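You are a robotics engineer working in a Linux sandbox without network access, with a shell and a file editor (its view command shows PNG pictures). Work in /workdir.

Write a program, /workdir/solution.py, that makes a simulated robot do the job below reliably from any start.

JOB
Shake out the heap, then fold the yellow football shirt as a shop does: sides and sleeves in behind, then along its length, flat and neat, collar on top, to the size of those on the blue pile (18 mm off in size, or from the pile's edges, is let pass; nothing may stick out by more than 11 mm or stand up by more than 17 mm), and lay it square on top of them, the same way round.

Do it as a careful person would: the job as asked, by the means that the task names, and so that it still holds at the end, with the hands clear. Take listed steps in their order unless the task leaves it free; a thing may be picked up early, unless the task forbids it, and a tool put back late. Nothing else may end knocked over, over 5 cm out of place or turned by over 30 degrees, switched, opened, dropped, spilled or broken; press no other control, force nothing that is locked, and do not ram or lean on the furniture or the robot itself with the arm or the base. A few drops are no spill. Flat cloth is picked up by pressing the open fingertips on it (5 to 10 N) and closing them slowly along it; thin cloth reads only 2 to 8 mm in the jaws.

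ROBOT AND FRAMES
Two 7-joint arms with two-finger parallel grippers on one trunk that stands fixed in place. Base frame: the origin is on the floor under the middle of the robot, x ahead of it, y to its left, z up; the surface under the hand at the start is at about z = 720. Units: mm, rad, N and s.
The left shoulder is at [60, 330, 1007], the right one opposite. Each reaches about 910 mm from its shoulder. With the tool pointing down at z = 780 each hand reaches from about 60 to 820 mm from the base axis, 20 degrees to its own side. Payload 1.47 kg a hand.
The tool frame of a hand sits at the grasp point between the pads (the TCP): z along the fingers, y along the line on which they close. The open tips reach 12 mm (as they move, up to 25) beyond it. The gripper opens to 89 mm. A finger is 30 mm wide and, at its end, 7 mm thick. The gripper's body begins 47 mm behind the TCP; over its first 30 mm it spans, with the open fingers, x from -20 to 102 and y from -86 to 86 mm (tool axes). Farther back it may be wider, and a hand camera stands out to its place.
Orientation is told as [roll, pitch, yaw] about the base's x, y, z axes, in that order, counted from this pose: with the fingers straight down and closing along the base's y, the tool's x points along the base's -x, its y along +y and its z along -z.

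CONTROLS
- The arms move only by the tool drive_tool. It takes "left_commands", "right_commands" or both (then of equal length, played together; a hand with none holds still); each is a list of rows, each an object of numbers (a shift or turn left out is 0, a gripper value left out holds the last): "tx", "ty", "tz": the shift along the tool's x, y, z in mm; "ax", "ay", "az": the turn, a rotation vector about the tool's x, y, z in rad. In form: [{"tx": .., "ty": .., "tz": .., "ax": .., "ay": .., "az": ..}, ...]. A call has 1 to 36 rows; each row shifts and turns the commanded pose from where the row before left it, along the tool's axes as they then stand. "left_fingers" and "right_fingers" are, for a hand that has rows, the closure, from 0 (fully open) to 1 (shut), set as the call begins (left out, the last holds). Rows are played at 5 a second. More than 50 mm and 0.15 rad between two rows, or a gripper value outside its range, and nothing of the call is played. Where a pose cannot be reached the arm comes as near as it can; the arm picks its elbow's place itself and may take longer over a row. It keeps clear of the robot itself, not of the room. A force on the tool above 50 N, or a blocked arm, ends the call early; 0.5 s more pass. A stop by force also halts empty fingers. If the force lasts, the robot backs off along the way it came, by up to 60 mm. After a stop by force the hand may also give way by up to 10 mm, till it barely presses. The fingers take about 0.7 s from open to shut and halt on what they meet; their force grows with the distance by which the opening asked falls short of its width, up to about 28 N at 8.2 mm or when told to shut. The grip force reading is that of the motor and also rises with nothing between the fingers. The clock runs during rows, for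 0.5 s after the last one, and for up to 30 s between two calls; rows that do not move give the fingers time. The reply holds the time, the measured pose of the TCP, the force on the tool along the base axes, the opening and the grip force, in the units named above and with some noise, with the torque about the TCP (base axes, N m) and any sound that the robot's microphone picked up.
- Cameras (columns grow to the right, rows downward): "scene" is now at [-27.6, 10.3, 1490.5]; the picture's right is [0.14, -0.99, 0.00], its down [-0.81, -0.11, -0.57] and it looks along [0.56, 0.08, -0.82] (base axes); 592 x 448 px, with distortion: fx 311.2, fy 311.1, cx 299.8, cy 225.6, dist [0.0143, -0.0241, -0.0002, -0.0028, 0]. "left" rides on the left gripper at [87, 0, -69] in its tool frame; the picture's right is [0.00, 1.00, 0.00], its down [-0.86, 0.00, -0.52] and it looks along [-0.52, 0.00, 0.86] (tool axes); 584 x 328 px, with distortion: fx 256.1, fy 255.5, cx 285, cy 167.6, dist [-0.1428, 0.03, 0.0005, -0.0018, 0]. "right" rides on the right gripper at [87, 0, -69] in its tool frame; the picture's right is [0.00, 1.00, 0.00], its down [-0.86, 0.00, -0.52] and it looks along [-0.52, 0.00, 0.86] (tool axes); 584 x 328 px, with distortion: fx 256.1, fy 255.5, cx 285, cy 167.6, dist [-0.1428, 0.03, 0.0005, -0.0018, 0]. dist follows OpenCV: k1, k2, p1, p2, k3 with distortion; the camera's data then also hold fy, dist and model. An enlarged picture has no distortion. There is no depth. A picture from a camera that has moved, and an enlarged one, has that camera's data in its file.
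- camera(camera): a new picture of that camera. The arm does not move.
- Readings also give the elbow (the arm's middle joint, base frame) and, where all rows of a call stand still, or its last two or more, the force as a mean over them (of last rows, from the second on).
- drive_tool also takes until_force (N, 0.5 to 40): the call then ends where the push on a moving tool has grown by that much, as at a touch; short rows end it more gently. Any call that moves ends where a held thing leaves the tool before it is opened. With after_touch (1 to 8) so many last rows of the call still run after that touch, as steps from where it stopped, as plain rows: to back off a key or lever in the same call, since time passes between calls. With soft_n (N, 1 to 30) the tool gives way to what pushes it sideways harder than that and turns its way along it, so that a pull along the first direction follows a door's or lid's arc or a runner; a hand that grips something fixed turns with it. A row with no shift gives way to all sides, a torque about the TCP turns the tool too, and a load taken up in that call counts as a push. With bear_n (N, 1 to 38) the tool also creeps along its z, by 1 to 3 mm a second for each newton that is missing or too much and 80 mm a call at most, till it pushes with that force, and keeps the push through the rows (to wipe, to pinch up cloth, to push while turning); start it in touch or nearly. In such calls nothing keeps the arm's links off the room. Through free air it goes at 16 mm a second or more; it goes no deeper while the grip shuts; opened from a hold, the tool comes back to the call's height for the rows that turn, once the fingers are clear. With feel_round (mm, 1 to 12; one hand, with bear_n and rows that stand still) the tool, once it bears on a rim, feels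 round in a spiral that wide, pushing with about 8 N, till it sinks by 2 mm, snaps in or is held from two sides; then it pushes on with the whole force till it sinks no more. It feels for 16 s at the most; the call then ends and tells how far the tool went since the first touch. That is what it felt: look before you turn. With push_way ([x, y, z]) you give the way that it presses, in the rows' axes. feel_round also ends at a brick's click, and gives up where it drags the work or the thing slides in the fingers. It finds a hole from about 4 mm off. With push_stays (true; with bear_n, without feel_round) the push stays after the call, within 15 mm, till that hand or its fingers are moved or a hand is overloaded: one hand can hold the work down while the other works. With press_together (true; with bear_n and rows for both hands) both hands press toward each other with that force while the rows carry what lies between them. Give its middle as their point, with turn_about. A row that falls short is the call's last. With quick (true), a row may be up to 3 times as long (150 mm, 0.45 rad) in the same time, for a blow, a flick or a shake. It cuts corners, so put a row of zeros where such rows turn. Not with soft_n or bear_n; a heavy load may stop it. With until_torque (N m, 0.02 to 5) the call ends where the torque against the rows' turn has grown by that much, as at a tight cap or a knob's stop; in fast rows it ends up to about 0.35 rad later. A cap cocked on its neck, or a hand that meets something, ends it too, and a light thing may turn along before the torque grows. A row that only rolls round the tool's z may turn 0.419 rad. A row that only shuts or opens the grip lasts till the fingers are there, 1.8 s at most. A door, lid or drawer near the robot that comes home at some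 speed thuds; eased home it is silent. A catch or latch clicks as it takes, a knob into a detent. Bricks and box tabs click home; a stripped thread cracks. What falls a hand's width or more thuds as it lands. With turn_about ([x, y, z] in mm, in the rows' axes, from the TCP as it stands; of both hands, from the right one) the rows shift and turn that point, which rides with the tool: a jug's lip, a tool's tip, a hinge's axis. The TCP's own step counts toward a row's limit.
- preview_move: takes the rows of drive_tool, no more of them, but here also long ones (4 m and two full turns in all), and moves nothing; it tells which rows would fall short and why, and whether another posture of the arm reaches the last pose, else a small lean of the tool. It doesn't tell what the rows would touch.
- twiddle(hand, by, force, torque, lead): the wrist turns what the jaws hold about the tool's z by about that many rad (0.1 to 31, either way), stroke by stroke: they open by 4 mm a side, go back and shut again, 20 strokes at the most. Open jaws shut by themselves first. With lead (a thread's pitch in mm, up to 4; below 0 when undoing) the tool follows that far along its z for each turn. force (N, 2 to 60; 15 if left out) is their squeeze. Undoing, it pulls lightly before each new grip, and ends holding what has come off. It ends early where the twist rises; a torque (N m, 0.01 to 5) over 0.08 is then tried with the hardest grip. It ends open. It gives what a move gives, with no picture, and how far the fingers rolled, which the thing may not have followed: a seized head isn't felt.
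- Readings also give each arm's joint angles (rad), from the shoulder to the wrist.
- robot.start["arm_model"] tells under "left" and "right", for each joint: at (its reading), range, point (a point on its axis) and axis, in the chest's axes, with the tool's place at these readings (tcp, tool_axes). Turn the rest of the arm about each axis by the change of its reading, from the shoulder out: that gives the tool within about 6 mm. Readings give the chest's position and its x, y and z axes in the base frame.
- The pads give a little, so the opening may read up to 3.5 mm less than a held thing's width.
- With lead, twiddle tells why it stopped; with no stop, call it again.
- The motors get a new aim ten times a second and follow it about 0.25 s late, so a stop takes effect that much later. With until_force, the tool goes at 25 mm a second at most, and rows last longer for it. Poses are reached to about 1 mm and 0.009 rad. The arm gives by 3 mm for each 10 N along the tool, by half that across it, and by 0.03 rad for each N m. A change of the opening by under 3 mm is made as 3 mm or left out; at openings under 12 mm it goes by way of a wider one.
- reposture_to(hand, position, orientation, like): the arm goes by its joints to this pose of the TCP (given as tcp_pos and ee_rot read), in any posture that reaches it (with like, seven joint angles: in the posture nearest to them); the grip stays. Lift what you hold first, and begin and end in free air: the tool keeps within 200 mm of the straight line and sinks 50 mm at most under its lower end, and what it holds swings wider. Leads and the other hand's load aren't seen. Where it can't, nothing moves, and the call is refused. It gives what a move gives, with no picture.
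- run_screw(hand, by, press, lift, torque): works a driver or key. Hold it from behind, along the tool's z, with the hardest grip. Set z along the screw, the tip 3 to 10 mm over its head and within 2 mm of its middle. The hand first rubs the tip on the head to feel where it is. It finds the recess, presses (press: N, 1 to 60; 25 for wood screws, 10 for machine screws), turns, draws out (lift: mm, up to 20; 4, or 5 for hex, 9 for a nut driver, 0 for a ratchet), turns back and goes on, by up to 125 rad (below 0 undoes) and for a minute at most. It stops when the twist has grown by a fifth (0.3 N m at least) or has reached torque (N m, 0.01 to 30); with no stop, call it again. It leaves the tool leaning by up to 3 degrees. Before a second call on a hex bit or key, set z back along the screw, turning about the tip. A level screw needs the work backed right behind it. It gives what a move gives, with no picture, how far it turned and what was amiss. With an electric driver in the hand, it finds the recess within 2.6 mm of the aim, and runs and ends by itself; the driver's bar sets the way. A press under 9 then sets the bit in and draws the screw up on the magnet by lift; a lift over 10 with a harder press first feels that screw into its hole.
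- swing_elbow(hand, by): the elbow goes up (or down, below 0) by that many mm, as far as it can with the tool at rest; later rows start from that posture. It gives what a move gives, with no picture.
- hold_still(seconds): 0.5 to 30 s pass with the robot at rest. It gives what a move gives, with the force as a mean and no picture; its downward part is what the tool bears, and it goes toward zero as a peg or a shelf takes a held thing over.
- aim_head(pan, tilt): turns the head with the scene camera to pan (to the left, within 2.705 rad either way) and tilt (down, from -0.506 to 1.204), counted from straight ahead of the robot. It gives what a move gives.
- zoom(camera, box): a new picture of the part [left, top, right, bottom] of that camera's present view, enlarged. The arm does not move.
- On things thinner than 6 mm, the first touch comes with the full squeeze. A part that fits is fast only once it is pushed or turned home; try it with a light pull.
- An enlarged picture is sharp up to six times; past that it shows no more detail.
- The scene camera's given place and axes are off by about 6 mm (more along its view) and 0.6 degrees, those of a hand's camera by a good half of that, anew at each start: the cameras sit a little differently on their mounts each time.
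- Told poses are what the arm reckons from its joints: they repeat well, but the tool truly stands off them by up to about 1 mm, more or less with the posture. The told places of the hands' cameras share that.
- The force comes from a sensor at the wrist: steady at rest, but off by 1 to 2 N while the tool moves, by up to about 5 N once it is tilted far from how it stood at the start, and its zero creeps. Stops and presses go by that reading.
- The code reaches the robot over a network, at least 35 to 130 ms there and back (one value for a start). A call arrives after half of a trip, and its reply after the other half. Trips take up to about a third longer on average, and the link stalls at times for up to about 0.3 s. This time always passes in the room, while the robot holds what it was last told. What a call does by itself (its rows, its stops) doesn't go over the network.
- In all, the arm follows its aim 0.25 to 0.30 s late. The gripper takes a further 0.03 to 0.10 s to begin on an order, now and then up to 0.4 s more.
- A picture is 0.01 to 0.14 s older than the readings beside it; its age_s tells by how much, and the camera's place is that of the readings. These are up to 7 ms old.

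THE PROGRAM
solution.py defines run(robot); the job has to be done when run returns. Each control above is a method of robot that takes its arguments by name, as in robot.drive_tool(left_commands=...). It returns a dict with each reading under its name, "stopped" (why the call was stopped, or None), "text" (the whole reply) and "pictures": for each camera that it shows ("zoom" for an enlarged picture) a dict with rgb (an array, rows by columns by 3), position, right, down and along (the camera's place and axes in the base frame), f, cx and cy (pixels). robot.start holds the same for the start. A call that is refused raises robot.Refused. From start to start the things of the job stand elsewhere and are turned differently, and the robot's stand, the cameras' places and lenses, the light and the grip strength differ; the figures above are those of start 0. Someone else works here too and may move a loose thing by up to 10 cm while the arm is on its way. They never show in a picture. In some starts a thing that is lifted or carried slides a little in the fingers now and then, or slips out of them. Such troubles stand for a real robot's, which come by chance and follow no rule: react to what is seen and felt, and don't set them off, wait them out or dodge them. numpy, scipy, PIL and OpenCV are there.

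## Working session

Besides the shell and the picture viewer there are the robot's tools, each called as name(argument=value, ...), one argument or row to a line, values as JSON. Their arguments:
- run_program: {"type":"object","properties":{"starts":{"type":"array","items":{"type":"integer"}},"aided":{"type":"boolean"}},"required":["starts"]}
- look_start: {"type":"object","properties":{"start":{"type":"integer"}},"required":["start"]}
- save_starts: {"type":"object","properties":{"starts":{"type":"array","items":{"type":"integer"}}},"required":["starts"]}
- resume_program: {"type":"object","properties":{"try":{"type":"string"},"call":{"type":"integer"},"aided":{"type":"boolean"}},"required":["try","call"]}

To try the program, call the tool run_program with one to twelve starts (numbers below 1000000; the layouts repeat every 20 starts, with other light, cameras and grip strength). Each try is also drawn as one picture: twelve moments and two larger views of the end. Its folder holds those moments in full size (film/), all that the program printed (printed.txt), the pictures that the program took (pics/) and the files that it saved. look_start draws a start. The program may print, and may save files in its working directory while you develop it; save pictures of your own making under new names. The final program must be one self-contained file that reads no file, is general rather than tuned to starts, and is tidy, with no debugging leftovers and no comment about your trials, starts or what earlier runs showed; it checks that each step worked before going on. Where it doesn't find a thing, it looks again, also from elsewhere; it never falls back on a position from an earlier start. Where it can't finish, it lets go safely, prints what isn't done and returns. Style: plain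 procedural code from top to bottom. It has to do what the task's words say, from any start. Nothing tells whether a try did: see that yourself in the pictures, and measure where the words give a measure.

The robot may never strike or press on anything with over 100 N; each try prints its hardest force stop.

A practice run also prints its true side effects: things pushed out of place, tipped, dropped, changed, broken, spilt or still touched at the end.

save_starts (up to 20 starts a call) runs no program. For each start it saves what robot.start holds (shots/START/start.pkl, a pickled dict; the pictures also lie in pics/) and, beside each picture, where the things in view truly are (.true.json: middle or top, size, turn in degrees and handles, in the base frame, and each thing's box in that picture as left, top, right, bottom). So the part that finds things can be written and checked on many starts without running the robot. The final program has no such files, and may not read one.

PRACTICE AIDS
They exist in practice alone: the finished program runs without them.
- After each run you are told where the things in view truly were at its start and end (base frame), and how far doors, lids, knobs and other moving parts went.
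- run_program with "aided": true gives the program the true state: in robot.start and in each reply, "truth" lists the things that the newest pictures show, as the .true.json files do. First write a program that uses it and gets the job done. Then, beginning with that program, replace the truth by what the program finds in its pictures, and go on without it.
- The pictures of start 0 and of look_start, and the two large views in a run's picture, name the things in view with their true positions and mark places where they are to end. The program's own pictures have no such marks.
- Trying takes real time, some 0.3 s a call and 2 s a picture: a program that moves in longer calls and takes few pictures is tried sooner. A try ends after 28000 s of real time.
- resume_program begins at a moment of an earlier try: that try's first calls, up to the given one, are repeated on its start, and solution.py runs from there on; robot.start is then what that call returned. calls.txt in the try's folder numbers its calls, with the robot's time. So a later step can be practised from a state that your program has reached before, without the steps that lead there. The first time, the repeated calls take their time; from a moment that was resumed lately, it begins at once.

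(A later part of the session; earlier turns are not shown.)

```bash
cd /workdir; cat dev/b_vision.py
```

```text
# ---------------------------------------------------------------- seeing

CELL = 2.0
GRID = np.array([900.0, 720.0]) - CELL * np.stack(np.mgrid[:400, :680], -1)
ON_TABLE = (GRID[..., 0] > 150) & (GRID[..., 0] < 772) & (GRID[..., 1] > -580) & (GRID[..., 1] < 645)


def project(pic, points):
    d = np.asarray(points, float) - pic["position"]
    z = np.maximum(d @ pic["along"], 1.0)
    x, y = np.clip(d @ pic["right"] / z, -2, 2), np.clip(d @ pic["down"] / z, -2, 2)
    if pic.get("dist") is not None:
        k1, k2, p1, p2, k3 = pic["dist"]
        r2 = x * x + y * y
        k = 1 + r2 * (k1 + r2 * (k2 + r2 * k3))
        x, y = x * k + 2 * p1 * x * y + p2 * (r2 + 2 * x * x), y * k + p1 * (r2 + 2 * y * y) + 2 * p2 * x * y
    return np.stack([pic["f"] * x + pic["cx"], pic.get("fy", pic["f"]) * y + pic["cy"]], -1)


def sample(pic, points):
    """The picture's colours at an array of points in the room; black where it doesn't show them."""
    uv = project(pic, points).astype(np.float32)
    return cv2.remap(cv2.GaussianBlur(pic["rgb"].astype(np.float32), (0, 0), 0.7), uv[..., 0], uv[..., 1], cv2.INTER_LINEAR)


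def top_view(pic, z):
    return sample(pic, np.dstack([GRID, np.full(GRID.shape[:2], z)]))


def colours(pic, view):
    """Masks of the yellow and the blue in a view, judged against the colour of the table."""
    table = top_view(pic, TABLE)[ON_TABLE]
    table = table[table[:, 0] > 0]
    grey = table[(table[:, 2] > 0.6 * table[:, 0]) & (table[:, 2] < 1.3 * table[:, 0])]
    r, g, b = np.moveaxis(view / (np.median(grey, 0) if len(grey) else 150), -1, 0)
    return (b < 0.31 * (r + g)) & (g > 0.6 * r) & (r > 0.12), (b > 0.65 * (r + g)) & (b > 0.15)


def disc(radius):
    return cv2.getStructuringElement(cv2.MORPH_ELLIPSE, (2 * int(radius / CELL) + 1,) * 2)


def morph(mask, operation, radius):
    return cv2.morphologyEx(mask.astype(np.uint8), operation, disc(radius)) > 0


def largest(mask):
    labels, count = ndimage.label(mask)
    return labels == 1 + np.argmax(np.bincount(labels.ravel())[1:]) if count else mask


def hull(mask):
    out = np.zeros(mask.shape, np.uint8)
    if mask.any():
        cv2.fillConvexPoly(out, cv2.convexHull(cv2.findNonZero(mask.astype(np.uint8))), 1)
    return out > 0


def shirt_in(yellow, blue):
    """Masks of the shirt and of the blue number on its front."""
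    cloth = largest(morph(yellow, cv2.MORPH_OPEN, 2))
    pile = morph(morph(blue, cv2.MORPH_OPEN, 18), cv2.MORPH_DILATE, 14)
    number = morph(blue & ~pile & hull(cloth), cv2.MORPH_OPEN, 2)
    whole = cloth | morph(cloth | number, cv2.MORPH_CLOSE, 4) & morph(number, cv2.MORPH_DILATE, 6)
    return ndimage.binary_fill_holes(whole), number


def look(close=False, z=TABLE + 4):
    """Looks down on the table with the left hand's camera; gives the masks of the shirt and its number."""
    clear = {h: ([*tips(h)[:2], max(tips(h)[2], 840)],) for h in HANDS}
    move(clear, {"left": ([479, 270, 1306], np.pi, [0, -0.35, 0]), "right": ([380, -230, 1060], -np.pi / 2)},
         step=120, fingers={"left": 0})
    stay(["left"])
    if close:
        pic = call("zoom", camera="left", box=[120, 10, 470, 260])["pictures"]["zoom"]
    else:
        pic = call("camera", camera="left")["pictures"]["left"]
    yellow, blue = colours(pic, top_view(pic, z))
    dbg_look(pic, z, shirt_in(yellow & ON_TABLE, blue)[0])  #DBG
    return shirt_in(yellow & ON_TABLE, blue)


def area(mask):
    return mask.sum() * CELL ** 2


def extreme(P, way):
    reach = P @ unit(way)
    return P[reach > reach.max() - 2.5].mean(0)


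def inward(P, corner):
    return unit(P[np.linalg.norm(P - corner, axis=1) < 45].mean(0) - corner)


def far_corner(mask, origin):
    """A point of the outline that is both far from the origin and sharp."""
    filled = cv2.filter2D(mask.astype(np.float32), -1, disc(40) / np.float32(disc(40).sum()))
    edge = mask & ~ndimage.binary_erosion(mask)
    return GRID[edge][np.argmax(np.linalg.norm(GRID[edge] - origin, axis=1) - 250 * filled[edge])]


def spot(pose, u, v):
    """A pose is (origin, direction of the collar); u runs across the shirt and v along it."""
    return pose[0] + u * across(pose[1]) + v * pose[1]


def local(pose, P):
    return (P - pose[0]) @ across(pose[1]), (P - pose[0]) @ pose[1]


def sides(pose, P, spans):
    """The least and the greatest offset of the cloth at each distance from the hem."""
    u, v = local(pose, P)
    rows = [u[np.abs(v - s) < 3] for s in spans]
    return np.array([(r.min() - 0.5, r.max() + 0.5) if len(r) else (0, 0) for r in rows])


def body_pose(P, a):
    """Middle of the hem and direction of the collar, from the straight sides of the body."""
    spans = np.arange(40, 201, 10)
    for _ in range(4):
        pose = (across(a) * np.median(P @ across(a)) + a * np.percentile(P @ a, 1), a)
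        slope, shift = np.polyfit(spans, sides(pose, P, spans).mean(1), 1)
        pose = (spot(pose, shift, 0), unit(a + slope * across(a)))
        a = pose[1]
    u, v = local(pose, P)
    hem = np.median([v[np.abs(u - s) < 3].min(initial=99) for s in range(-80, 81, 10)]) - 0.5
    return spot(pose, 0, hem), a


def neck(pose, P):
    """Offset of the collar's middle, and the distance of its top from the hem."""
    u, v = local(pose, P)
    top = v[np.abs(u) < 110].max(initial=0) + 0.5
    return sides(pose, P, [top - 14])[0].mean(), top


def fit_box(P, a):
    """Middle, direction and size of the rectangle round the points, with the direction near a."""
    turn = np.radians(cv2.minAreaRect(P.astype(np.float32))[2])
    a = heading(bearing(a) + (turn - bearing(a) + np.pi / 4) % (np.pi / 2) - np.pi / 4)
    u, v = local((np.zeros(2), a), P)
    middle = spot((np.zeros(2), a), (u.min() + u.max()) / 2, (v.min() + v.max()) / 2)
    return (middle, a), np.ptp(u) + 1, np.ptp(v) + 1


def find_pile(pic):
    """Middle and direction of the blue pile, or None if the picture doesn't show all of it."""
    mask = largest(morph(colours(pic, top_view(pic, PILE_TOP - 4))[1] & ON_TABLE, cv2.MORPH_OPEN, 6))
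    if area(mask) < 0.8 * np.prod(PILE_SIZE):
        return None
    return fit_box(GRID[mask], heading(0))[0]


def look_down(place):
    """A picture from straight above a place, by the right hand's camera."""
    move({"right": ([place[0] - 75, place[1], 1090], -np.pi, [0, -0.3, 0])}, step=120, fingers={"right": 0})
    stay(["right"])
    return call("camera", camera="right")["pictures"]["right"]
```

```bash
cd /workdir; cat dev/c_spread.py; cat dev/d_fold.py; cat dev/dbg.py; cat dev/lim.py
```

```text
# ---------------------------------------------------------------- shaking out

CAMERAS_AHEAD = {"left": np.pi, "right": -np.pi}
CAMERAS_INWARD = {"left": np.pi / 2, "right": -np.pi / 2}
USUAL_YAW = {"left": 2.7, "right": -2.3}


def corner_grip(h, P, corner, depth=13):
    way = inward(P, corner)
    return corner + depth * way, jaw_yaw(way, USUAL_YAW[h])


def shake(hands):
    up, down = shifted(hands, [0, 0, 0]), shifted(hands, [0, 0, -95])
    return move(down, down, up, up, down, down, up, step=100) and holds(hands)


def draw_out(mask, origin):
    """Lifts the shirt by a far corner, shakes it and lays it out to the left; gives that corner's new place."""
    corner = far_corner(mask, origin)
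    dbg_mark([corner])  #DBG
    end = np.array([450, 560])
    if pinch({"left": corner_grip("left", GRID[mask], corner)}, 0.6):
        lifted = move(shifted(["left"], [0, 0, 160]), {"left": ([450, 110, 1230], np.pi)}, {"left": ([450, 90, 1390],)}, step=110)
        if lifted and shake(["left"]):
            move({"left": ([450, 90, 1310],)}, {"left": ([*end, 765],)}, step=65)
    release(["left"], 0.45)
    return end


def stretch(middle, z, width, yaws, limit):
    """Spreads the hands till the cloth between them is taut; gives their distance, or 0 if it was lost."""
    slack = pull()
    while pull() - slack < 4 and width < limit:
        width += 8 if pull() - slack > 2.5 else 20
        if not (move(pair(middle, z, width, 0, yaws)) and holds(HANDS)):
            return 0
    return width


def lay_diagonal(mask, origin):
    """Hangs the shirt between its two far ends and lays it down; tells whether they span it from corner to corner."""
    right = far_corner(mask, origin)
    left = far_corner(mask, right)
    dbg_mark([left, right])  #DBG
    width, middle = 0, np.array([480, 255])
    if pinch({"left": corner_grip("left", GRID[mask], left), "right": corner_grip("right", GRID[mask], right)}, 0.6):
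        span = min(np.linalg.norm(left - right) - 50, 480)
        yaws = {h: yaw_and_lean(h)[0] for h in HANDS}
        if move(shifted(HANDS, [0, 0, 120]), pair(middle, 1180, span, 0, yaws), step=80) and holds(HANDS):
            width = stretch(middle, 1180, span, yaws, 580)
    log('diagonal', width)  #DBG
    if width and move(pair(middle, 1180, width - 20, 0, yaws)) and shake(HANDS):
        move(*(pair([x, middle[1]], z, width - 20, 0, yaws) for x, z in ((270, 1130), (270, 1080), (600, 790), (660, 760))), step=60)
    release(HANDS, 0.5)
    return width > 525


def side_corners(mask):
    """Sleeve tip and hem corner of one side, in a shirt that lies folded over its diagonal with the hem on the right."""
    P = GRID[mask]
    left, right = extreme(P, [0.4, 1]), extreme(P, [0.4, -1])
    line = (left, unit(right - left))
    sleeve = extreme(P, across(line[1]) + 0.35 * line[1])
    deepest = extreme(P, across(line[1]))
    depth, along = local(line, deepest)
    log('corners', depth, along / np.linalg.norm(right - left), local(line, sleeve), np.linalg.norm(right - left))  #DBG
    if depth < 230 or along < 0.52 * np.linalg.norm(right - left):
        return None
    return sleeve, right


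def front_faces_robot():
    """Whether the head camera sees the number on the shirt that hangs between the hands."""
    call("aim_head", pan=0.35, tilt=0.75)
    pic = call("camera", camera="scene")["pictures"]["scene"]
    down, along = CELL * np.mgrid[20:160, -15:140]
    points = tips("right") + along[..., None] * unit(tips("left") - tips("right")) - down[..., None] * [0, 0, 1.0]
    number = shirt_in(*colours(pic, sample(pic, points)))[1]
    log('number', area(number))  #DBG
    return area(number) > 500


def lay_side(P, sleeve, hem):
    """Hangs the shirt from a sleeve tip and the hem corner below it, shakes it and lays it down on its front."""
    angle = bearing(sleeve - hem) - np.pi / 2
    dbg_mark([sleeve, hem])  #DBG
    width, middle = 0, np.array([480, 225])
    spots = {h: (p + 13 * inward(P, p), CAMERAS_INWARD[h] + angle) for h, p in zip(HANDS, (sleeve, hem))}
    if pinch(spots):
        if move(shifted(HANDS, [0, 0, 120]), pair(middle, 1265, 310, 0, CAMERAS_INWARD), step=80) and holds(HANDS):
            width = stretch(middle, 1265, 310, CAMERAS_INWARD, 420)
    log('side', width)  #DBG
    if width and move(pair(middle, 1265, width - 12, 0, CAMERAS_INWARD)) and shake(HANDS):
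        way = -1 if front_faces_robot() else 1
        path = ((-235, 1265), (-235, 1215), (145, 775), (170, 738))
        move(*(pair([495 + way * x, middle[1]], z, width - 12, -0.2 * way, CAMERAS_INWARD) for x, z in path))
    release(HANDS)


def flat_pose(mask):
    """The shirt's pose if its body lies spread out with the collar to the left, else None."""
    P = GRID[mask]
    pose = body_pose(P, heading(np.pi / 2))
    width = np.ptp(sides(pose, P, range(40, 201, 20)), axis=1)
    log('flat', pose, width, neck(pose, P), area(mask))  #DBG
    return pose if pose[1][1] > 0.85 and np.abs(width - 2 * HEM[0]).max() < 40 and neck(pose, P)[1] > 385 else None


def smooth(P, pose):
    """Draws the shirt along the table by its hem, which pulls out the ridges and sets it in its place."""
    corners = {h: extreme(P, SIDE[h] * across(pose[1]) - 1.5 * pose[1]) for h in HANDS}
    dbg_mark(corners.values())  #DBG
    angle = bearing(pose[1]) - np.pi / 2
    spots = {h: (corners[h] - 15 * SIDE[h] * across(pose[1]) + 10 * pose[1], CAMERAS_AHEAD[h] + angle) for h in HANDS}
    if pinch(spots):
        def hem_at(y, z):
            return {h: ([495 + SIDE[h] * 153, y, z], CAMERAS_AHEAD[h]) for h in HANDS}
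        move(shifted(HANDS, [0, -10, 20]), hem_at(-10, 740), hem_at(-20, 728), step=18)
    release(HANDS)


def lies_flat(mask, pose):
    P = GRID[mask]
    u = local(pose, P)[0]
    log('lies', u.min(), u.max(), neck(pose, P), area(mask))  #DBG
    return min(u.max(), -u.min()) > 215 and neck(pose, P)[1] > 455


def shake_out():
    """Turns the heap into a flat shirt, front down and collar to the left; gives its mask, or None."""
    origin = None
    for _ in range(14):
        mask = look()[0]
        if area(mask) < 5000:
            return None
        if origin is None or np.ptp(GRID[mask][:, 1]) < 500:
            origin = draw_out(mask, GRID[mask].mean(0) if origin is None else origin)
            continue
        spans = lay_diagonal(mask, origin)
        mask = look()[0]
        corners = side_corners(mask) if spans else None
        origin = extreme(GRID[mask], [0.4, 1])
        if corners:
            lay_side(GRID[mask], *corners)
            mask, number = look(True)
            pose = flat_pose(mask)
            if pose and area(number) < 300:
                smooth(GRID[mask], pose)
                mask = look(True)[0]
                pose = flat_pose(mask)
                if pose and lies_flat(mask, pose):
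                    return mask
            origin = GRID[mask].mean(0)
        origin = draw_out(mask, origin)
    return None


# ---------------------------------------------------------------- folding

def fold_over(goals, lift, step):
    """Carries the pinched cloth in an arc to each hand's (place, height above the table)."""
    legs = []
    for angle in np.linspace(0, np.pi, 9)[1:]:
        legs.append({})
        for h, (place, height) in goals.items():
            way = place - tips(h)[:2]
            rise = max(lift * np.linalg.norm(way) / 2, 30) * np.sin(angle) + height * angle / np.pi
            legs[-1][h] = ([*(tips(h)[:2] + way * (1 - np.cos(angle)) / 2), TABLE + rise],)
    return move(*legs, step=step) and holds(HANDS)


def fold_side(P, pose, side, at_hem, at_sleeve):
    """Folds one side and its sleeve in, along the line with these offsets."""
    tip = local(pose, extreme(P, side * across(pose[1]) + 0.2 * pose[1]))
    edge = sides(pose, P, [15, 20, 25])[:, (side + 1) // 2].mean()
    log('fold', side, 'tip', tip, 'edge', edge, 'line', at_hem, at_sleeve)  #DBG
    angle = bearing(pose[1]) - np.pi / 2
    done = pinch({"left": (spot(pose, tip[0] - side * 10, tip[1]), CAMERAS_INWARD["left"] + angle),
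                  "right": (spot(pose, edge - side * 9, 18), CAMERAS_INWARD["right"] + angle)}, 0.72)
    done = done and fold_over({"left": (spot(pose, 2 * at_sleeve - tip[0] + side * 20, tip[1] - 3), 16 if side > 0 else 24),
                               "right": (spot(pose, 2 * at_hem - edge + side * 26, 18), 14)}, 0.8, 25)
    release(HANDS, 0.7)
    return done


def fold_sides(mask):
    """Folds both sides in behind; gives the points and the pose of the strip, or None."""
    P = GRID[mask]
    pose = body_pose(P, heading(np.pi / 2))
    if not fold_side(P, pose, 1, 103, neck(pose, P)[0] + 108):
        return None
    P = GRID[look(True, TABLE + 6)[0]]
    pose = body_pose(P, pose[1])
    far = sides(pose, P, [30, 60, 340, 380])[:, 1]
    log('far', far, neck(pose, P))  #DBG
    if not fold_side(P, pose, -1, far[:2].mean() - 206, far[2:].mean() - 215):
        return None
    P = GRID[look(True, TABLE + 8)[0]]
    pose = body_pose(P, pose[1])
    log('strip', sides(pose, P, np.arange(20, 460, 40)).T, neck(pose, P))  #DBG
    return P, pose


def fold_half(P, pose):
    """Folds the hem up to the shoulders; gives the pose and the size of the packet, or None."""
    offset, top = neck(pose, P)
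    edges = dict(zip(HANDS, sides(pose, P, [15, 20, 25]).mean(0)[::-1]))
    grips = {h: edges[h] - SIDE[h] * 15 for h in HANDS}
    angle = bearing(pose[1]) - np.pi / 2
    done = pinch({h: (spot(pose, grips[h], 10), CAMERAS_AHEAD[h] + angle) for h in HANDS}, 0.65)
    middle = sides(pose, P, [380, 400]).mean()
    done = done and fold_over({h: (spot(pose, grips[h] + SIDE[h] * 3 + middle, top - 55), 26) for h in HANDS}, 0.85, 30)
    release(HANDS, 0.65)
    if not done:
        return None
    packet = fit_box(GRID[look(True, TABLE + 14)[0]], pose[1])
    log('packet', packet)  #DBG
    return packet


def lay_on_pile(packet, pile):
    """Lifts the packet by its fold and lays it on the pile, drawing it toward the robot so that the collar comes up."""
    pose, width, length = packet
    width -= 38
    start, end = bearing(pose[1]) + np.pi, bearing(pile[1])
    start -= 2 * np.pi
    yaws = {h: CAMERAS_AHEAD[h] + np.pi / 2 for h in HANDS}
    fold = spot(pose, 0, 10 - length / 2)
    done = pinch({h: (goal[0][:2], goal[1]) for h, goal in pair(fold, TABLE, width, start, yaws).items()}, 0.65)
    rise = [pair(fold + v * pose[1], z, width, start, yaws) for v, z in ((10, 780), (40, 860), (90, 940), (120, 1030))]
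    done = done and move(*rise, step=30) and holds(HANDS)
    here, there = fold + 120 * pose[1], spot(pile, 0, 125)
    carry = [pair(here + (there - here) * k, 1030, width, start + (end - start) * k, yaws) for k in np.linspace(0, 1, 7)[1:]]
    done = done and move(*carry, step=30) and holds(HANDS)
    dbg_closeup('hang', [*there, 900], 500, -0.3)  #DBG
    lower = [pair(spot(pile, 0, v), z, width, end, yaws) for v, z in ((125, 1010), (72, 960), (-8, 890), (-78, 820), (-108, 775))]
    done = done and move(*lower, step=25) and holds(HANDS)
    release(HANDS, 0.6)
    return done


def run(robot):
    S.update(robot=robot, last=robot.start, aim={})
    dbg_begin()  #DBG
    mask = shake_out()
    if mask is None:
        print("not flat")
        return
    strip = fold_sides(mask)
    packet = strip and fold_half(*strip)
    if not packet:
        print("not folded")
        return
    pile = find_pile(call("camera", camera="left")["pictures"]["left"])
    log('pile', pile)  #DBG
    pile = find_pile(look_down(pile[0]))
    log('pile', pile)  #DBG
    lay_on_pile(packet, pile)
    move({"left": ([400, 250, 1000], np.pi)}, step=100)
    dbg_end(pile)  #DBG


import time, json, pickle
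from PIL import Image
T0 = time.time()
LOG = open('log.txt', 'w')
def log(*a):
    import re
    with np.printoptions(precision=2, suppress=True, linewidth=200):
        s = ' '.join(str(x) for x in a).replace('np.float64', '').replace('array', '')
    print(re.sub(r'(\.\d\d\d)\d+', r'\1', s), file=LOG, flush=True)
def dbg_call(name, args, r):
    S['n'] = S.get('n', 0) + 1
    if 'left_tcp_pos' not in r:
        log('  #%d' % S['n'], name, args)
    else:
        a = {k: (len(v) if 'commands' in k else v) for k, v in args.items()}
        log('  #%d t=%.1f r=%.0f' % (S['n'], r['time'], time.time() - T0), name, a, 'STOP ' + r['stopped'][:150] if r['stopped'] else '')
        for h in HANDS:
            if h + '_commands' in args or args.get('hand') == h:
                log('       ', h[0], r[h + '_tcp_pos'], r[h + '_ee_rot'], 'F', r[h + '_ft_force'], 'o', r[h + '_opening'], 'q', r[h + '_joint angles'], 'e', r[h + '_elbow'])
        extra = [l for l in r['text'].split('\n') if not l.startswith(('time', 'left_', 'right_', 'chest', 'head', 'left joints', 'right joints', 'taken', 'stopped'))]
        if extra: log('        TEXT', S['n'], extra)
        if 'out of reach' in r['text'] or 'blocked' in (r['stopped'] or ''): S['bad'] = S.get('bad', 0) + 1
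        if S.get('bad', 0) > 8: raise RuntimeError('too many')
        if r['time'] - S.setdefault('t0', r['time']) > S.get('limit', 1e9): raise RuntimeError('time')
    if name in ('camera', 'zoom'):
        S.pop('truth', None)
        for t in r.get('truth', []) or []:
            if 'yellow' in t['name']:
                S['truth'] = t
                log('        truth', t['own_corners'], 'neck', t['neck'], 'open', t['lies_open'], 'top', t['top_z'])
            elif 'blue' in t['name'] and t['centre'][2] > 745: S['blue'] = t
def dbg_begin():
    if 'left_tcp_pos' not in S['last']: call('hold_still', seconds=0.5)
X1, X0, Y1, Y0 = 820, 150, 660, -240
def dbg_px(p): return (int(round(Y1 - p[1])), int(round(X1 - p[0])))
def dbg_look(pic, z, mask):
    S['k'] = S.get('k', 0) + 1
    X, Y = np.meshgrid(np.arange(X1, X0, -1.0), np.arange(Y1, Y0, -1.0), indexing='ij')
    uv = project(pic, np.dstack([X, Y, np.full_like(X, z)])).astype(np.float32)
    im = cv2.remap(pic['rgb'], uv[..., 0], uv[..., 1], cv2.INTER_CUBIC)
    im = np.clip(im * (190.0 / np.median(im[100:600].max(2))), 0, 255).astype(np.uint8)
    Image.fromarray(top_view(pic, z).astype(np.uint8)).save('v%02d.png' % S['k'])
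    np.savez_compressed('k%02d.npz' % S['k'], mask=mask)
    for x in range(200, X1, 100):
        cv2.putText(im, str(x), (2, X1 - x + 4), 0, 0.4, (255, 0, 0), 1)
        for y in range(-200, Y1, 100):
            cv2.drawMarker(im, dbg_px((x, y)), (255, 0, 0), cv2.MARKER_CROSS, 5, 1); cv2.putText(im, str(y), (Y1 - y - 10, X1 - X0 - 3), 0, 0.4, (255, 0, 0), 1)
    for p in GRID[mask & ~ndimage.binary_erosion(mask)][::3]: cv2.circle(im, dbg_px(p), 0, (0, 160, 0), -1)
    if 'truth' in S:
        for nm, p in zip('hhssn', S['truth']['own_corners'] + [S['truth']['neck']]):
            cv2.circle(im, dbg_px(p), 3, (0, 255, 255), -1); cv2.putText(im, nm, dbg_px(p), 0, 0.9, (0, 255, 255), 2)
    S['im'] = im
    Image.fromarray(im).save('m%02d.png' % S['k'])
    log('look', S['k'], 'call', S['n'], 't', S['last']['time'])
def dbg_mark(pts):
    if 'im' not in S: return
    for p in pts: cv2.drawMarker(S['im'], dbg_px(p), (255, 0, 255), cv2.MARKER_TILTED_CROSS, 16, 2)
    Image.fromarray(S['im']).save('m%02d.png' % S['k'])
def dbg_closeup(tag, target, size, pan=None, cam='scene'):
    if pan is not None: call('aim_head', pan=pan, tilt=0.9)
    pic = call('camera', camera=cam)['pictures'][cam]
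    u, v = project(pic, np.array(target, float)); d = (np.array(target) - pic['position']) @ pic['along']
    H, W = pic['rgb'].shape[:2]
    w = min(size * pic['f'] / d / 2, W / 2); hh = w * H / W
    u = np.clip(u, w, W - w); v = np.clip(v, hh, H - hh)
    z = call('zoom', camera=cam, box=[int(u - w), int(v - hh), int(u + w), int(v + hh)])['pictures']['zoom']
    Image.fromarray(z['rgb']).save('c_%s.png' % tag)
    return z
def dbg_end(pile):
    c = pile[0]; pics = []
    look_down(c)
    pics.append(dbg_closeup('top', [*c, 780], 560, None, 'right'))
    for dy in (70, -70):
        move({'right': ([c[0] - 75, max(c[1] + dy, -420), 1090], -np.pi, [0, -0.3, 0])}, step=120); stay(['right'])
        pics.append(dbg_closeup('top2', [*c, 780], 560, None, 'right'))
    pickle.dump((pile, S.get('blue'), S.get('truth'), pics), open('end.pkl', 'wb'))
    move({'right': ([250, -250, 1150], -np.pi / 2)}, step=120)
    dbg_closeup('end', [*c, 770], 420, -0.4)
S['limit']=300
```

```bash
cd /workdir; ls runs | tail -40; cat dev/show.sh dev/rows.py; ls runs/026_start14; cat runs/026_start14/printed.txt | head; cat start0/pics/000_scene.true.json 2>/dev/null | head -80; ls shots/0 shots/0/pics
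```

```text
005_start2
005_start3
005_start4
005_start5
005_start6
006_start0
006_start1
006_start11
006_start2
006_start3
006_start4
006_start5
006_start6
007_start0
008_start0
009_start0
010_start0
011_start0
012_start0
013_start0
014_start0
015_start0
016_start0
017_start0
018_start0
019_start0
020_start0
021_start0
022_start0
023_start0
024_start0
025_start0
026_start0
026_start1
026_start13
026_start14
026_start17
026_start3
026_start4
026_start9
#!/bin/bash
for r in "$@"; do for R in /workdir/runs/$r*; do echo "== $R"; grep -hE "^[^ ]|^ \[|TEXT|STOP${T:+|truth}" $R/log.txt | uniq | cut -c1-${W:-200}; tail -n 3 $R/printed.txt; done; done
import sys,glob
from PIL import Image, ImageDraw
# rows.py W COLS run...: every look of each run, one run after the other
w=int(sys.argv[1]); cols=int(sys.argv[2]); h=w*670//900
rows=[]
for r in sys.argv[3:]:
    for d in sorted(glob.glob('/workdir/runs/'+r)):
        f=sorted(glob.glob(d+'/m[0-9]*.png'))
        rows+=[f[i:i+cols] for i in range(0,len(f),cols)]
W=Image.new('RGB',(w*cols,h*len(rows)))
for j,row in enumerate(rows):
    for i,f in enumerate(row):
        im=Image.open(f).convert('RGB').resize((w,h),Image.LANCZOS)
        ImageDraw.Draw(im).text((20,h-24),f.split('/')[-2][4:]+' '+f.split('/')[-1][1:3],fill=(255,0,0)); W.paste(im,(i*w,j*h))
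W.save('/tmp/s.png')
c_end.png
c_hang.png
c_top.png
c_top2.png
calls.txt
end.pkl
film
film.png
k01.npz
k02.npz
k03.npz
k04.npz
k05.npz
k06.npz
k07.npz
k08.npz
k09.npz
log.txt
m01.png
m02.png
m03.png
m04.png
m05.png
m06.png
m07.png
m08.png
m09.png
pics
printed.txt
solution.py
v01.png
v02.png
v03.png
v04.png
v05.png
v06.png
v07.png
v08.png
v09.png
shots/0:
pics
start.pkl

shots/0/pics:
000_left.json
000_left.png
000_left.true.json
000_right.json
000_right.png
000_right.true.json
000_scene.json
000_scene.png
000_scene.true.json
```

View /workdir/start0/pics/000_scene.png

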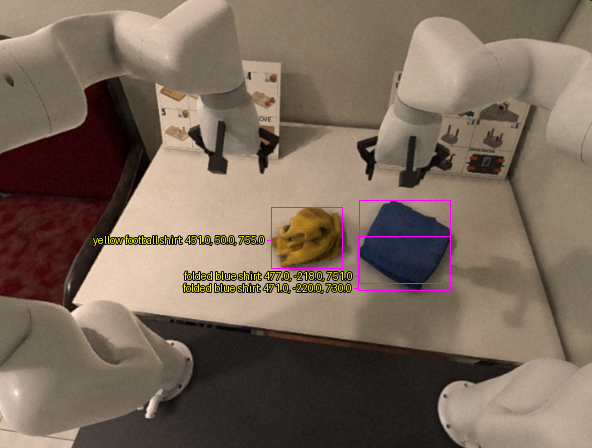

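```bash
cd /workdir/dev; cat ../shots/0/pics/000_scene.true.json | tr -d ' \n' | cut -c1-2500; echo; python3 rows.py 320 6 026_start0 026_start4 026_start17 026_start14; cp /tmp/s.png /tmp/s1.png; python3 rows.py 320 6 026_start1 026_start3 026_start9 026_start13; cp /tmp/s.png /tmp/s2.png
```

```text
{"time_s":0.0,"things":[{"name":"yellowfootballshirt","centre":[451.0,50.0,755.0],"corners":[[560.0,-18.0,724.0],[480.0,150.0,726.0],[353.0,116.0,730.0],[413.0,-35.0,730.0]],"top_z":848.0,"own_corners":[[532.0,45.0,722.0],[456.0,27.0,721.0],[434.0,148.0,721.0],[512.0,-23.0,723.0]],"lies_open":0.17,"neck":[360.0,103.0,721.0],"box":[271,207,342,268]},{"name":"foldedblueshirt","centre":[477.0,-218.0,751.0],"size":[215.0,244.0,21.0],"yaw":-115.0,"tilt":0,"foot_top_z":[741.0,761.0],"box":[359,200,450,283]},{"name":"foldedblueshirt","centre":[471.0,-220.0,730.0],"size":[215.0,244.0,21.0],"yaw":-118.0,"tilt":0,"foot_top_z":[718.0,742.0],"box":[358,236,450,290]}]}
```

View /tmp/s1.png

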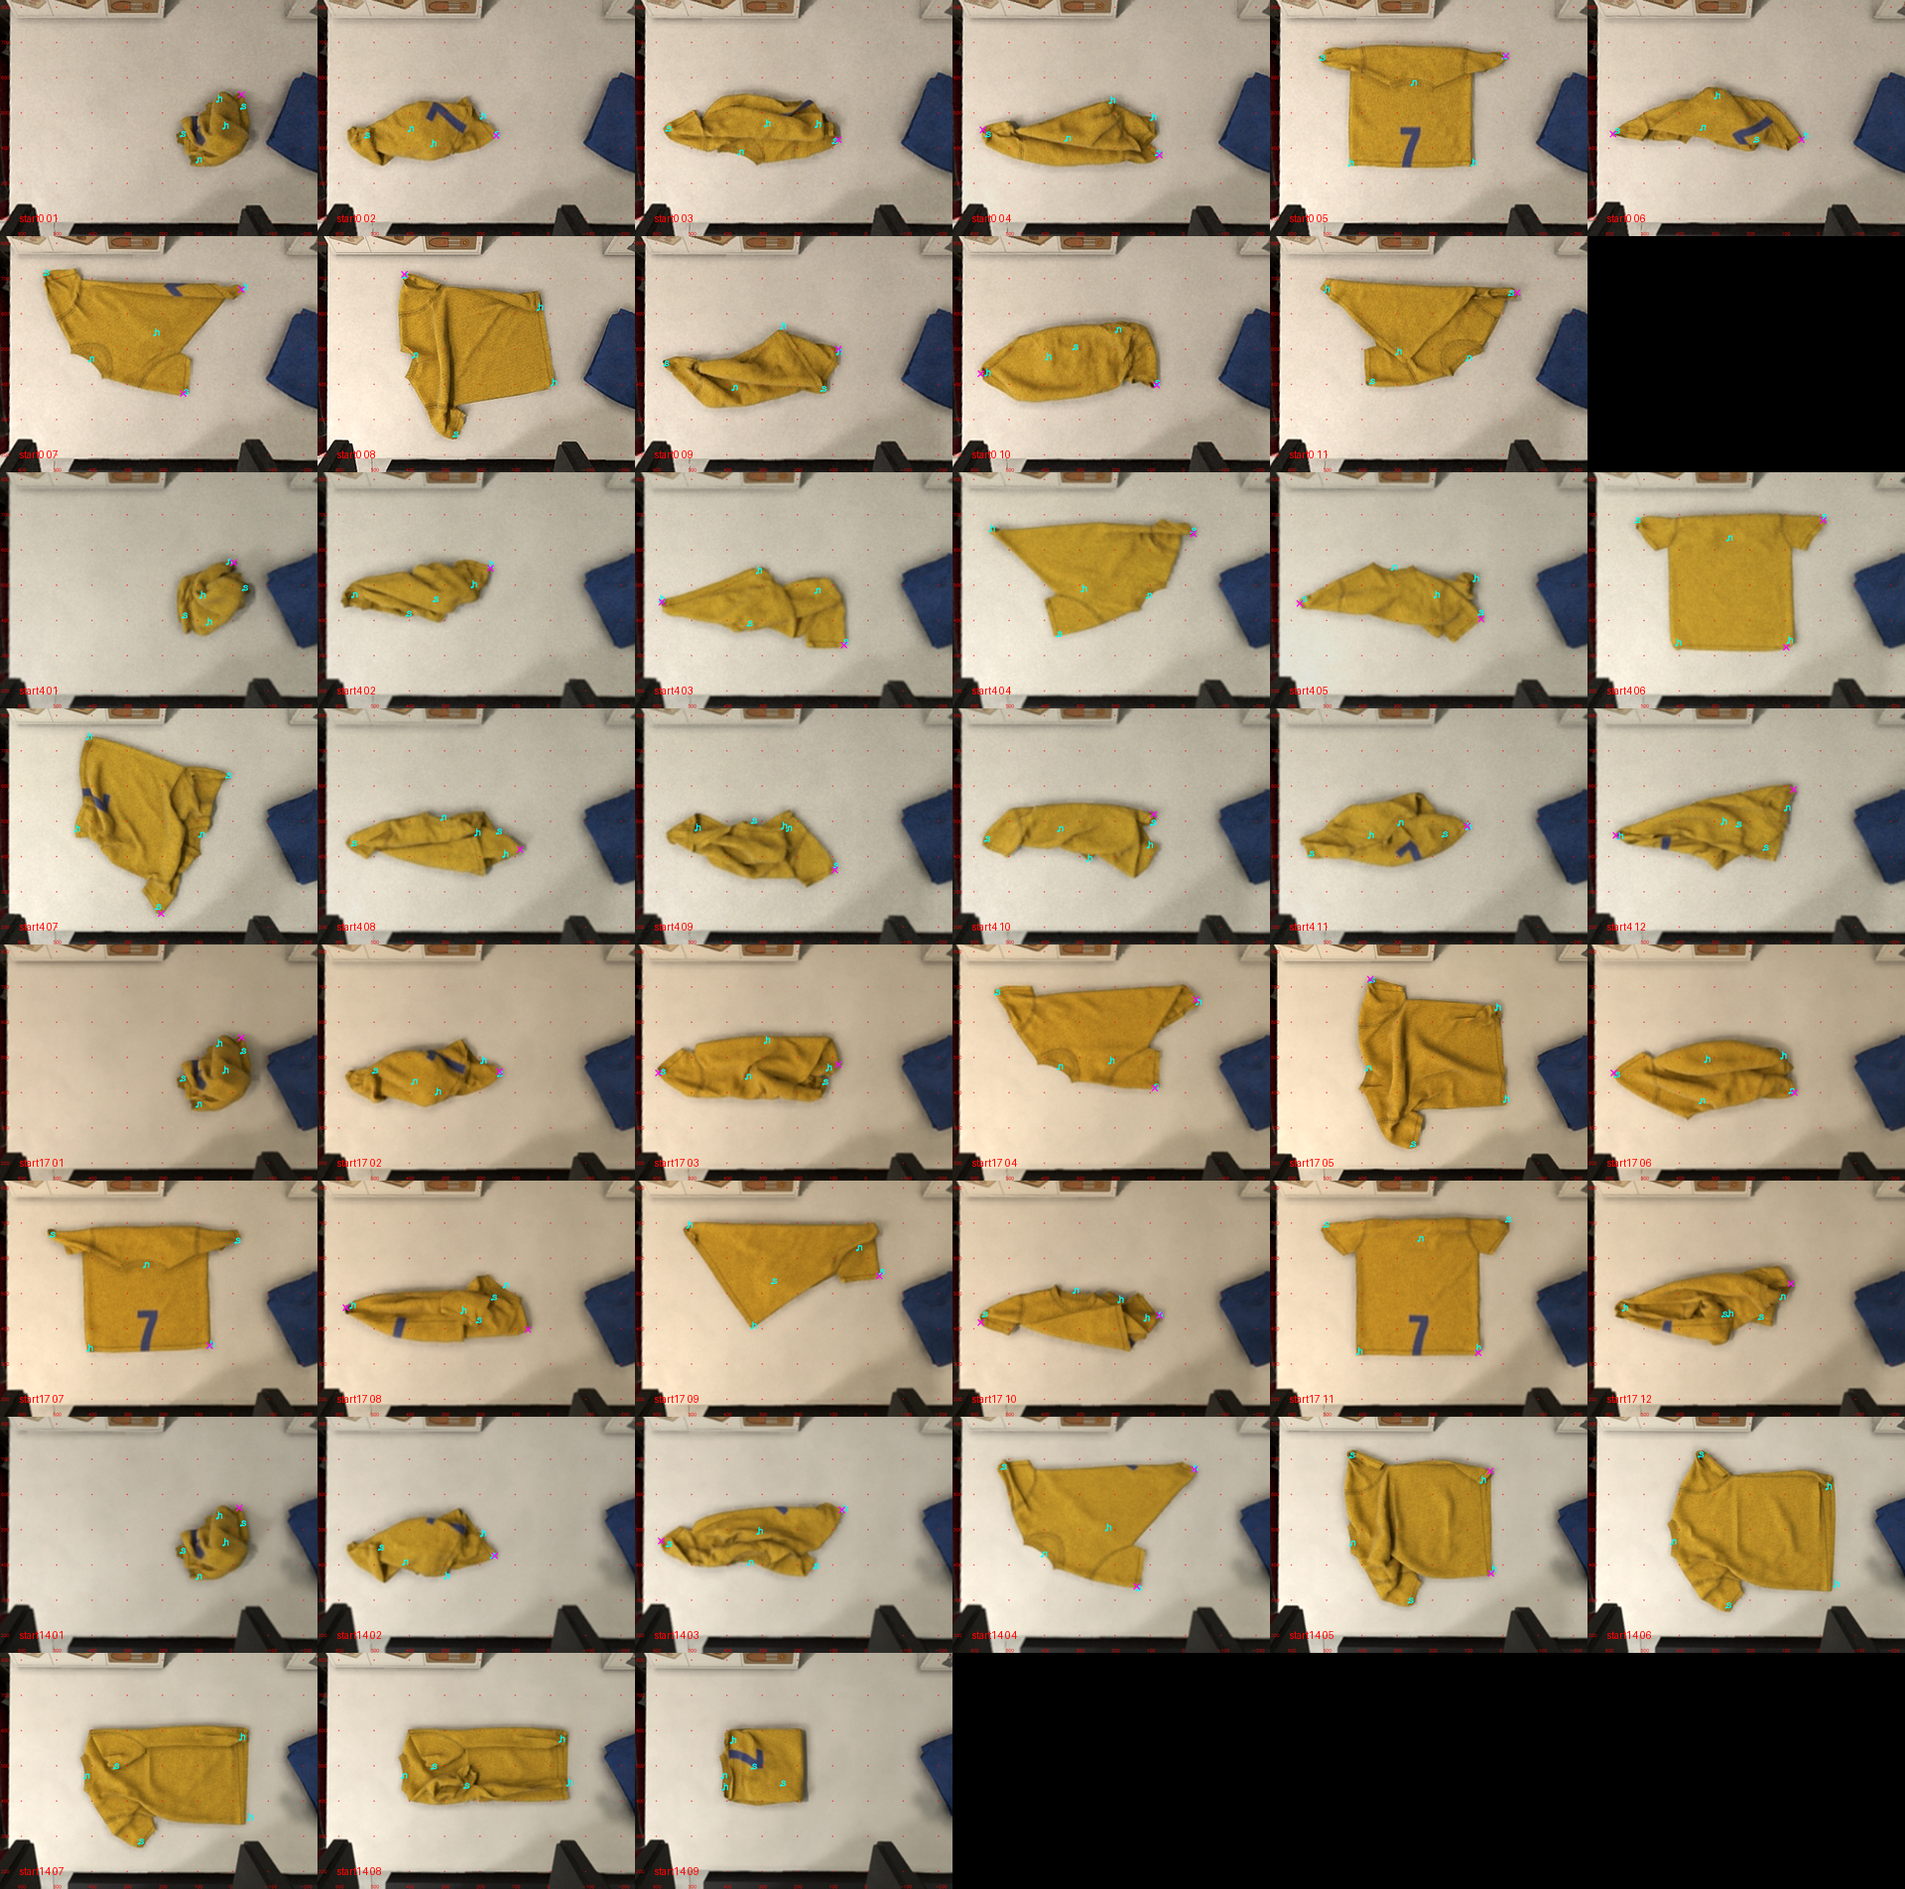

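View /tmp/s2.png

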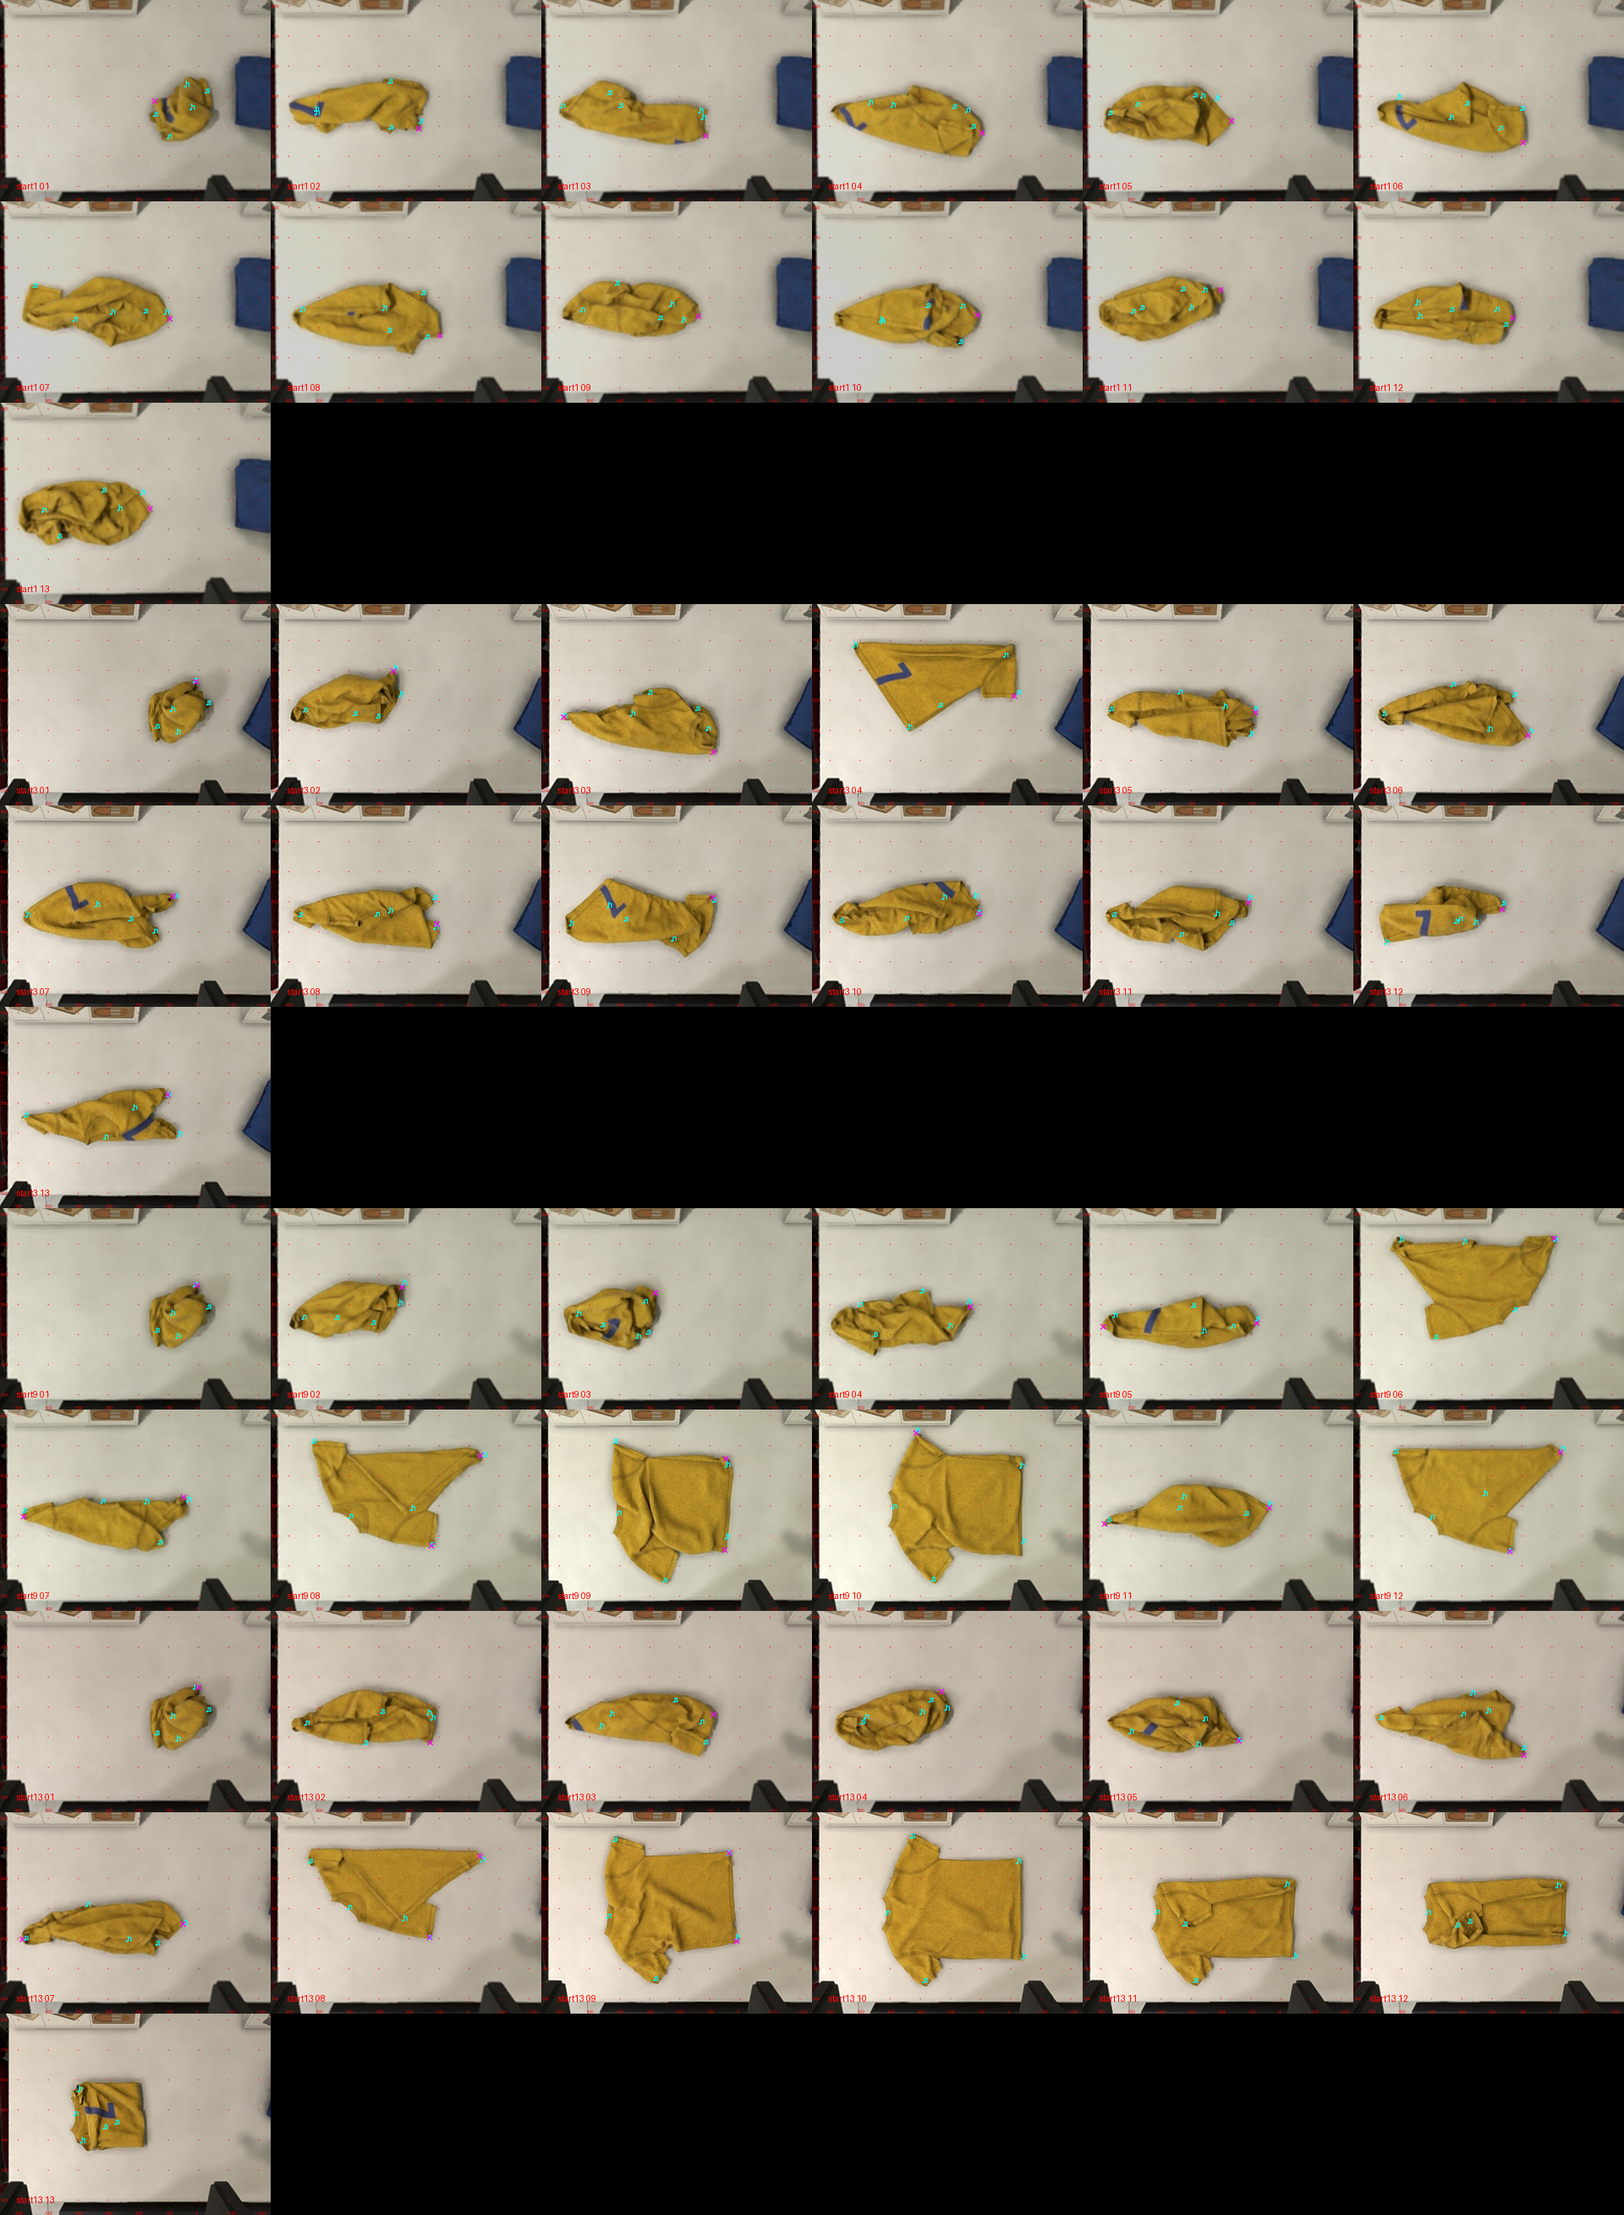

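```bash
cd /workdir/runs; for r in 007 008 009 010 011 012 013 014 015 016 017 018 019 020 021; do echo $r $(ls ${r}_start0 | grep -E "png$" | tr '\n' ' '); done; cat ../dev/sheet.py; ls ../dev/old
```

```text
007 film.png m01_flat.png v01_flat.png
008 film.png m01_flat.png v01_flat.png
009 film.png m01_a.png m02_b.png v01_a.png v02_b.png
010 film.png m01_b.png v01_b.png
011 film.png m01_near.png m02_far.png v01_near.png v02_far.png
012 c_far1.png c_far2.png c_near1.png c_near2.png c_pile.png c_pile2.png film.png
013 film.png
014 film.png m01_b.png v01_b.png
015 film.png m01_b.png v01_b.png
016 film.png m01_b.png v01_b.png
017 film.png m01_b.png v01_b.png
018 film.png m01_b.png v01_b.png
019 c_far1.png film.png m01_b.png v01_b.png
020 film.png m01_laid.png m02_flat.png m03_side.png m04_side.png v01_laid.png v02_flat.png v03_side.png v04_side.png
021 c_free-1.png c_free1.png c_held-1.png c_held1.png film.png m01_side.png m02_side.png v01_side.png v02_side.png
import sys,glob
from PIL import Image, ImageDraw
def sheet(files,out,cols=3,w=592,h=448):
    rows=(len(files)+cols-1)//cols
    W=Image.new('RGB',(w*cols,h*rows))
    for i,f in enumerate(files):
        im=Image.open(f).convert('RGB'); k=min(w/im.width,h/im.height)
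        im=im.resize((int(im.width*k),int(im.height*k)),Image.LANCZOS)
        ImageDraw.Draw(im).text((3,3),'/'.join(f.split('/')[-3:]).replace('pics/','').replace('runs/',''),fill=(255,0,0))
        W.paste(im,((i%cols)*w,(i//cols)*h))
    W.save(out)
if __name__=='__main__':
    cols=int(sys.argv[1]); w=int(sys.argv[2]); h=int(sys.argv[3])
    sheet(sys.argv[4:],'/tmp/s.png',cols,w,h)
back.py
base.py
dbg.py
e1.py
e10.py
e11.py
e12.py
e13.py
e14.py
e15.py
e16.py
e17.py
e18.py
e19.py
e2.py
e3.py
e4.py
e5.py
e6.py
e7.py
e8.py
e9.py
prim.py
```

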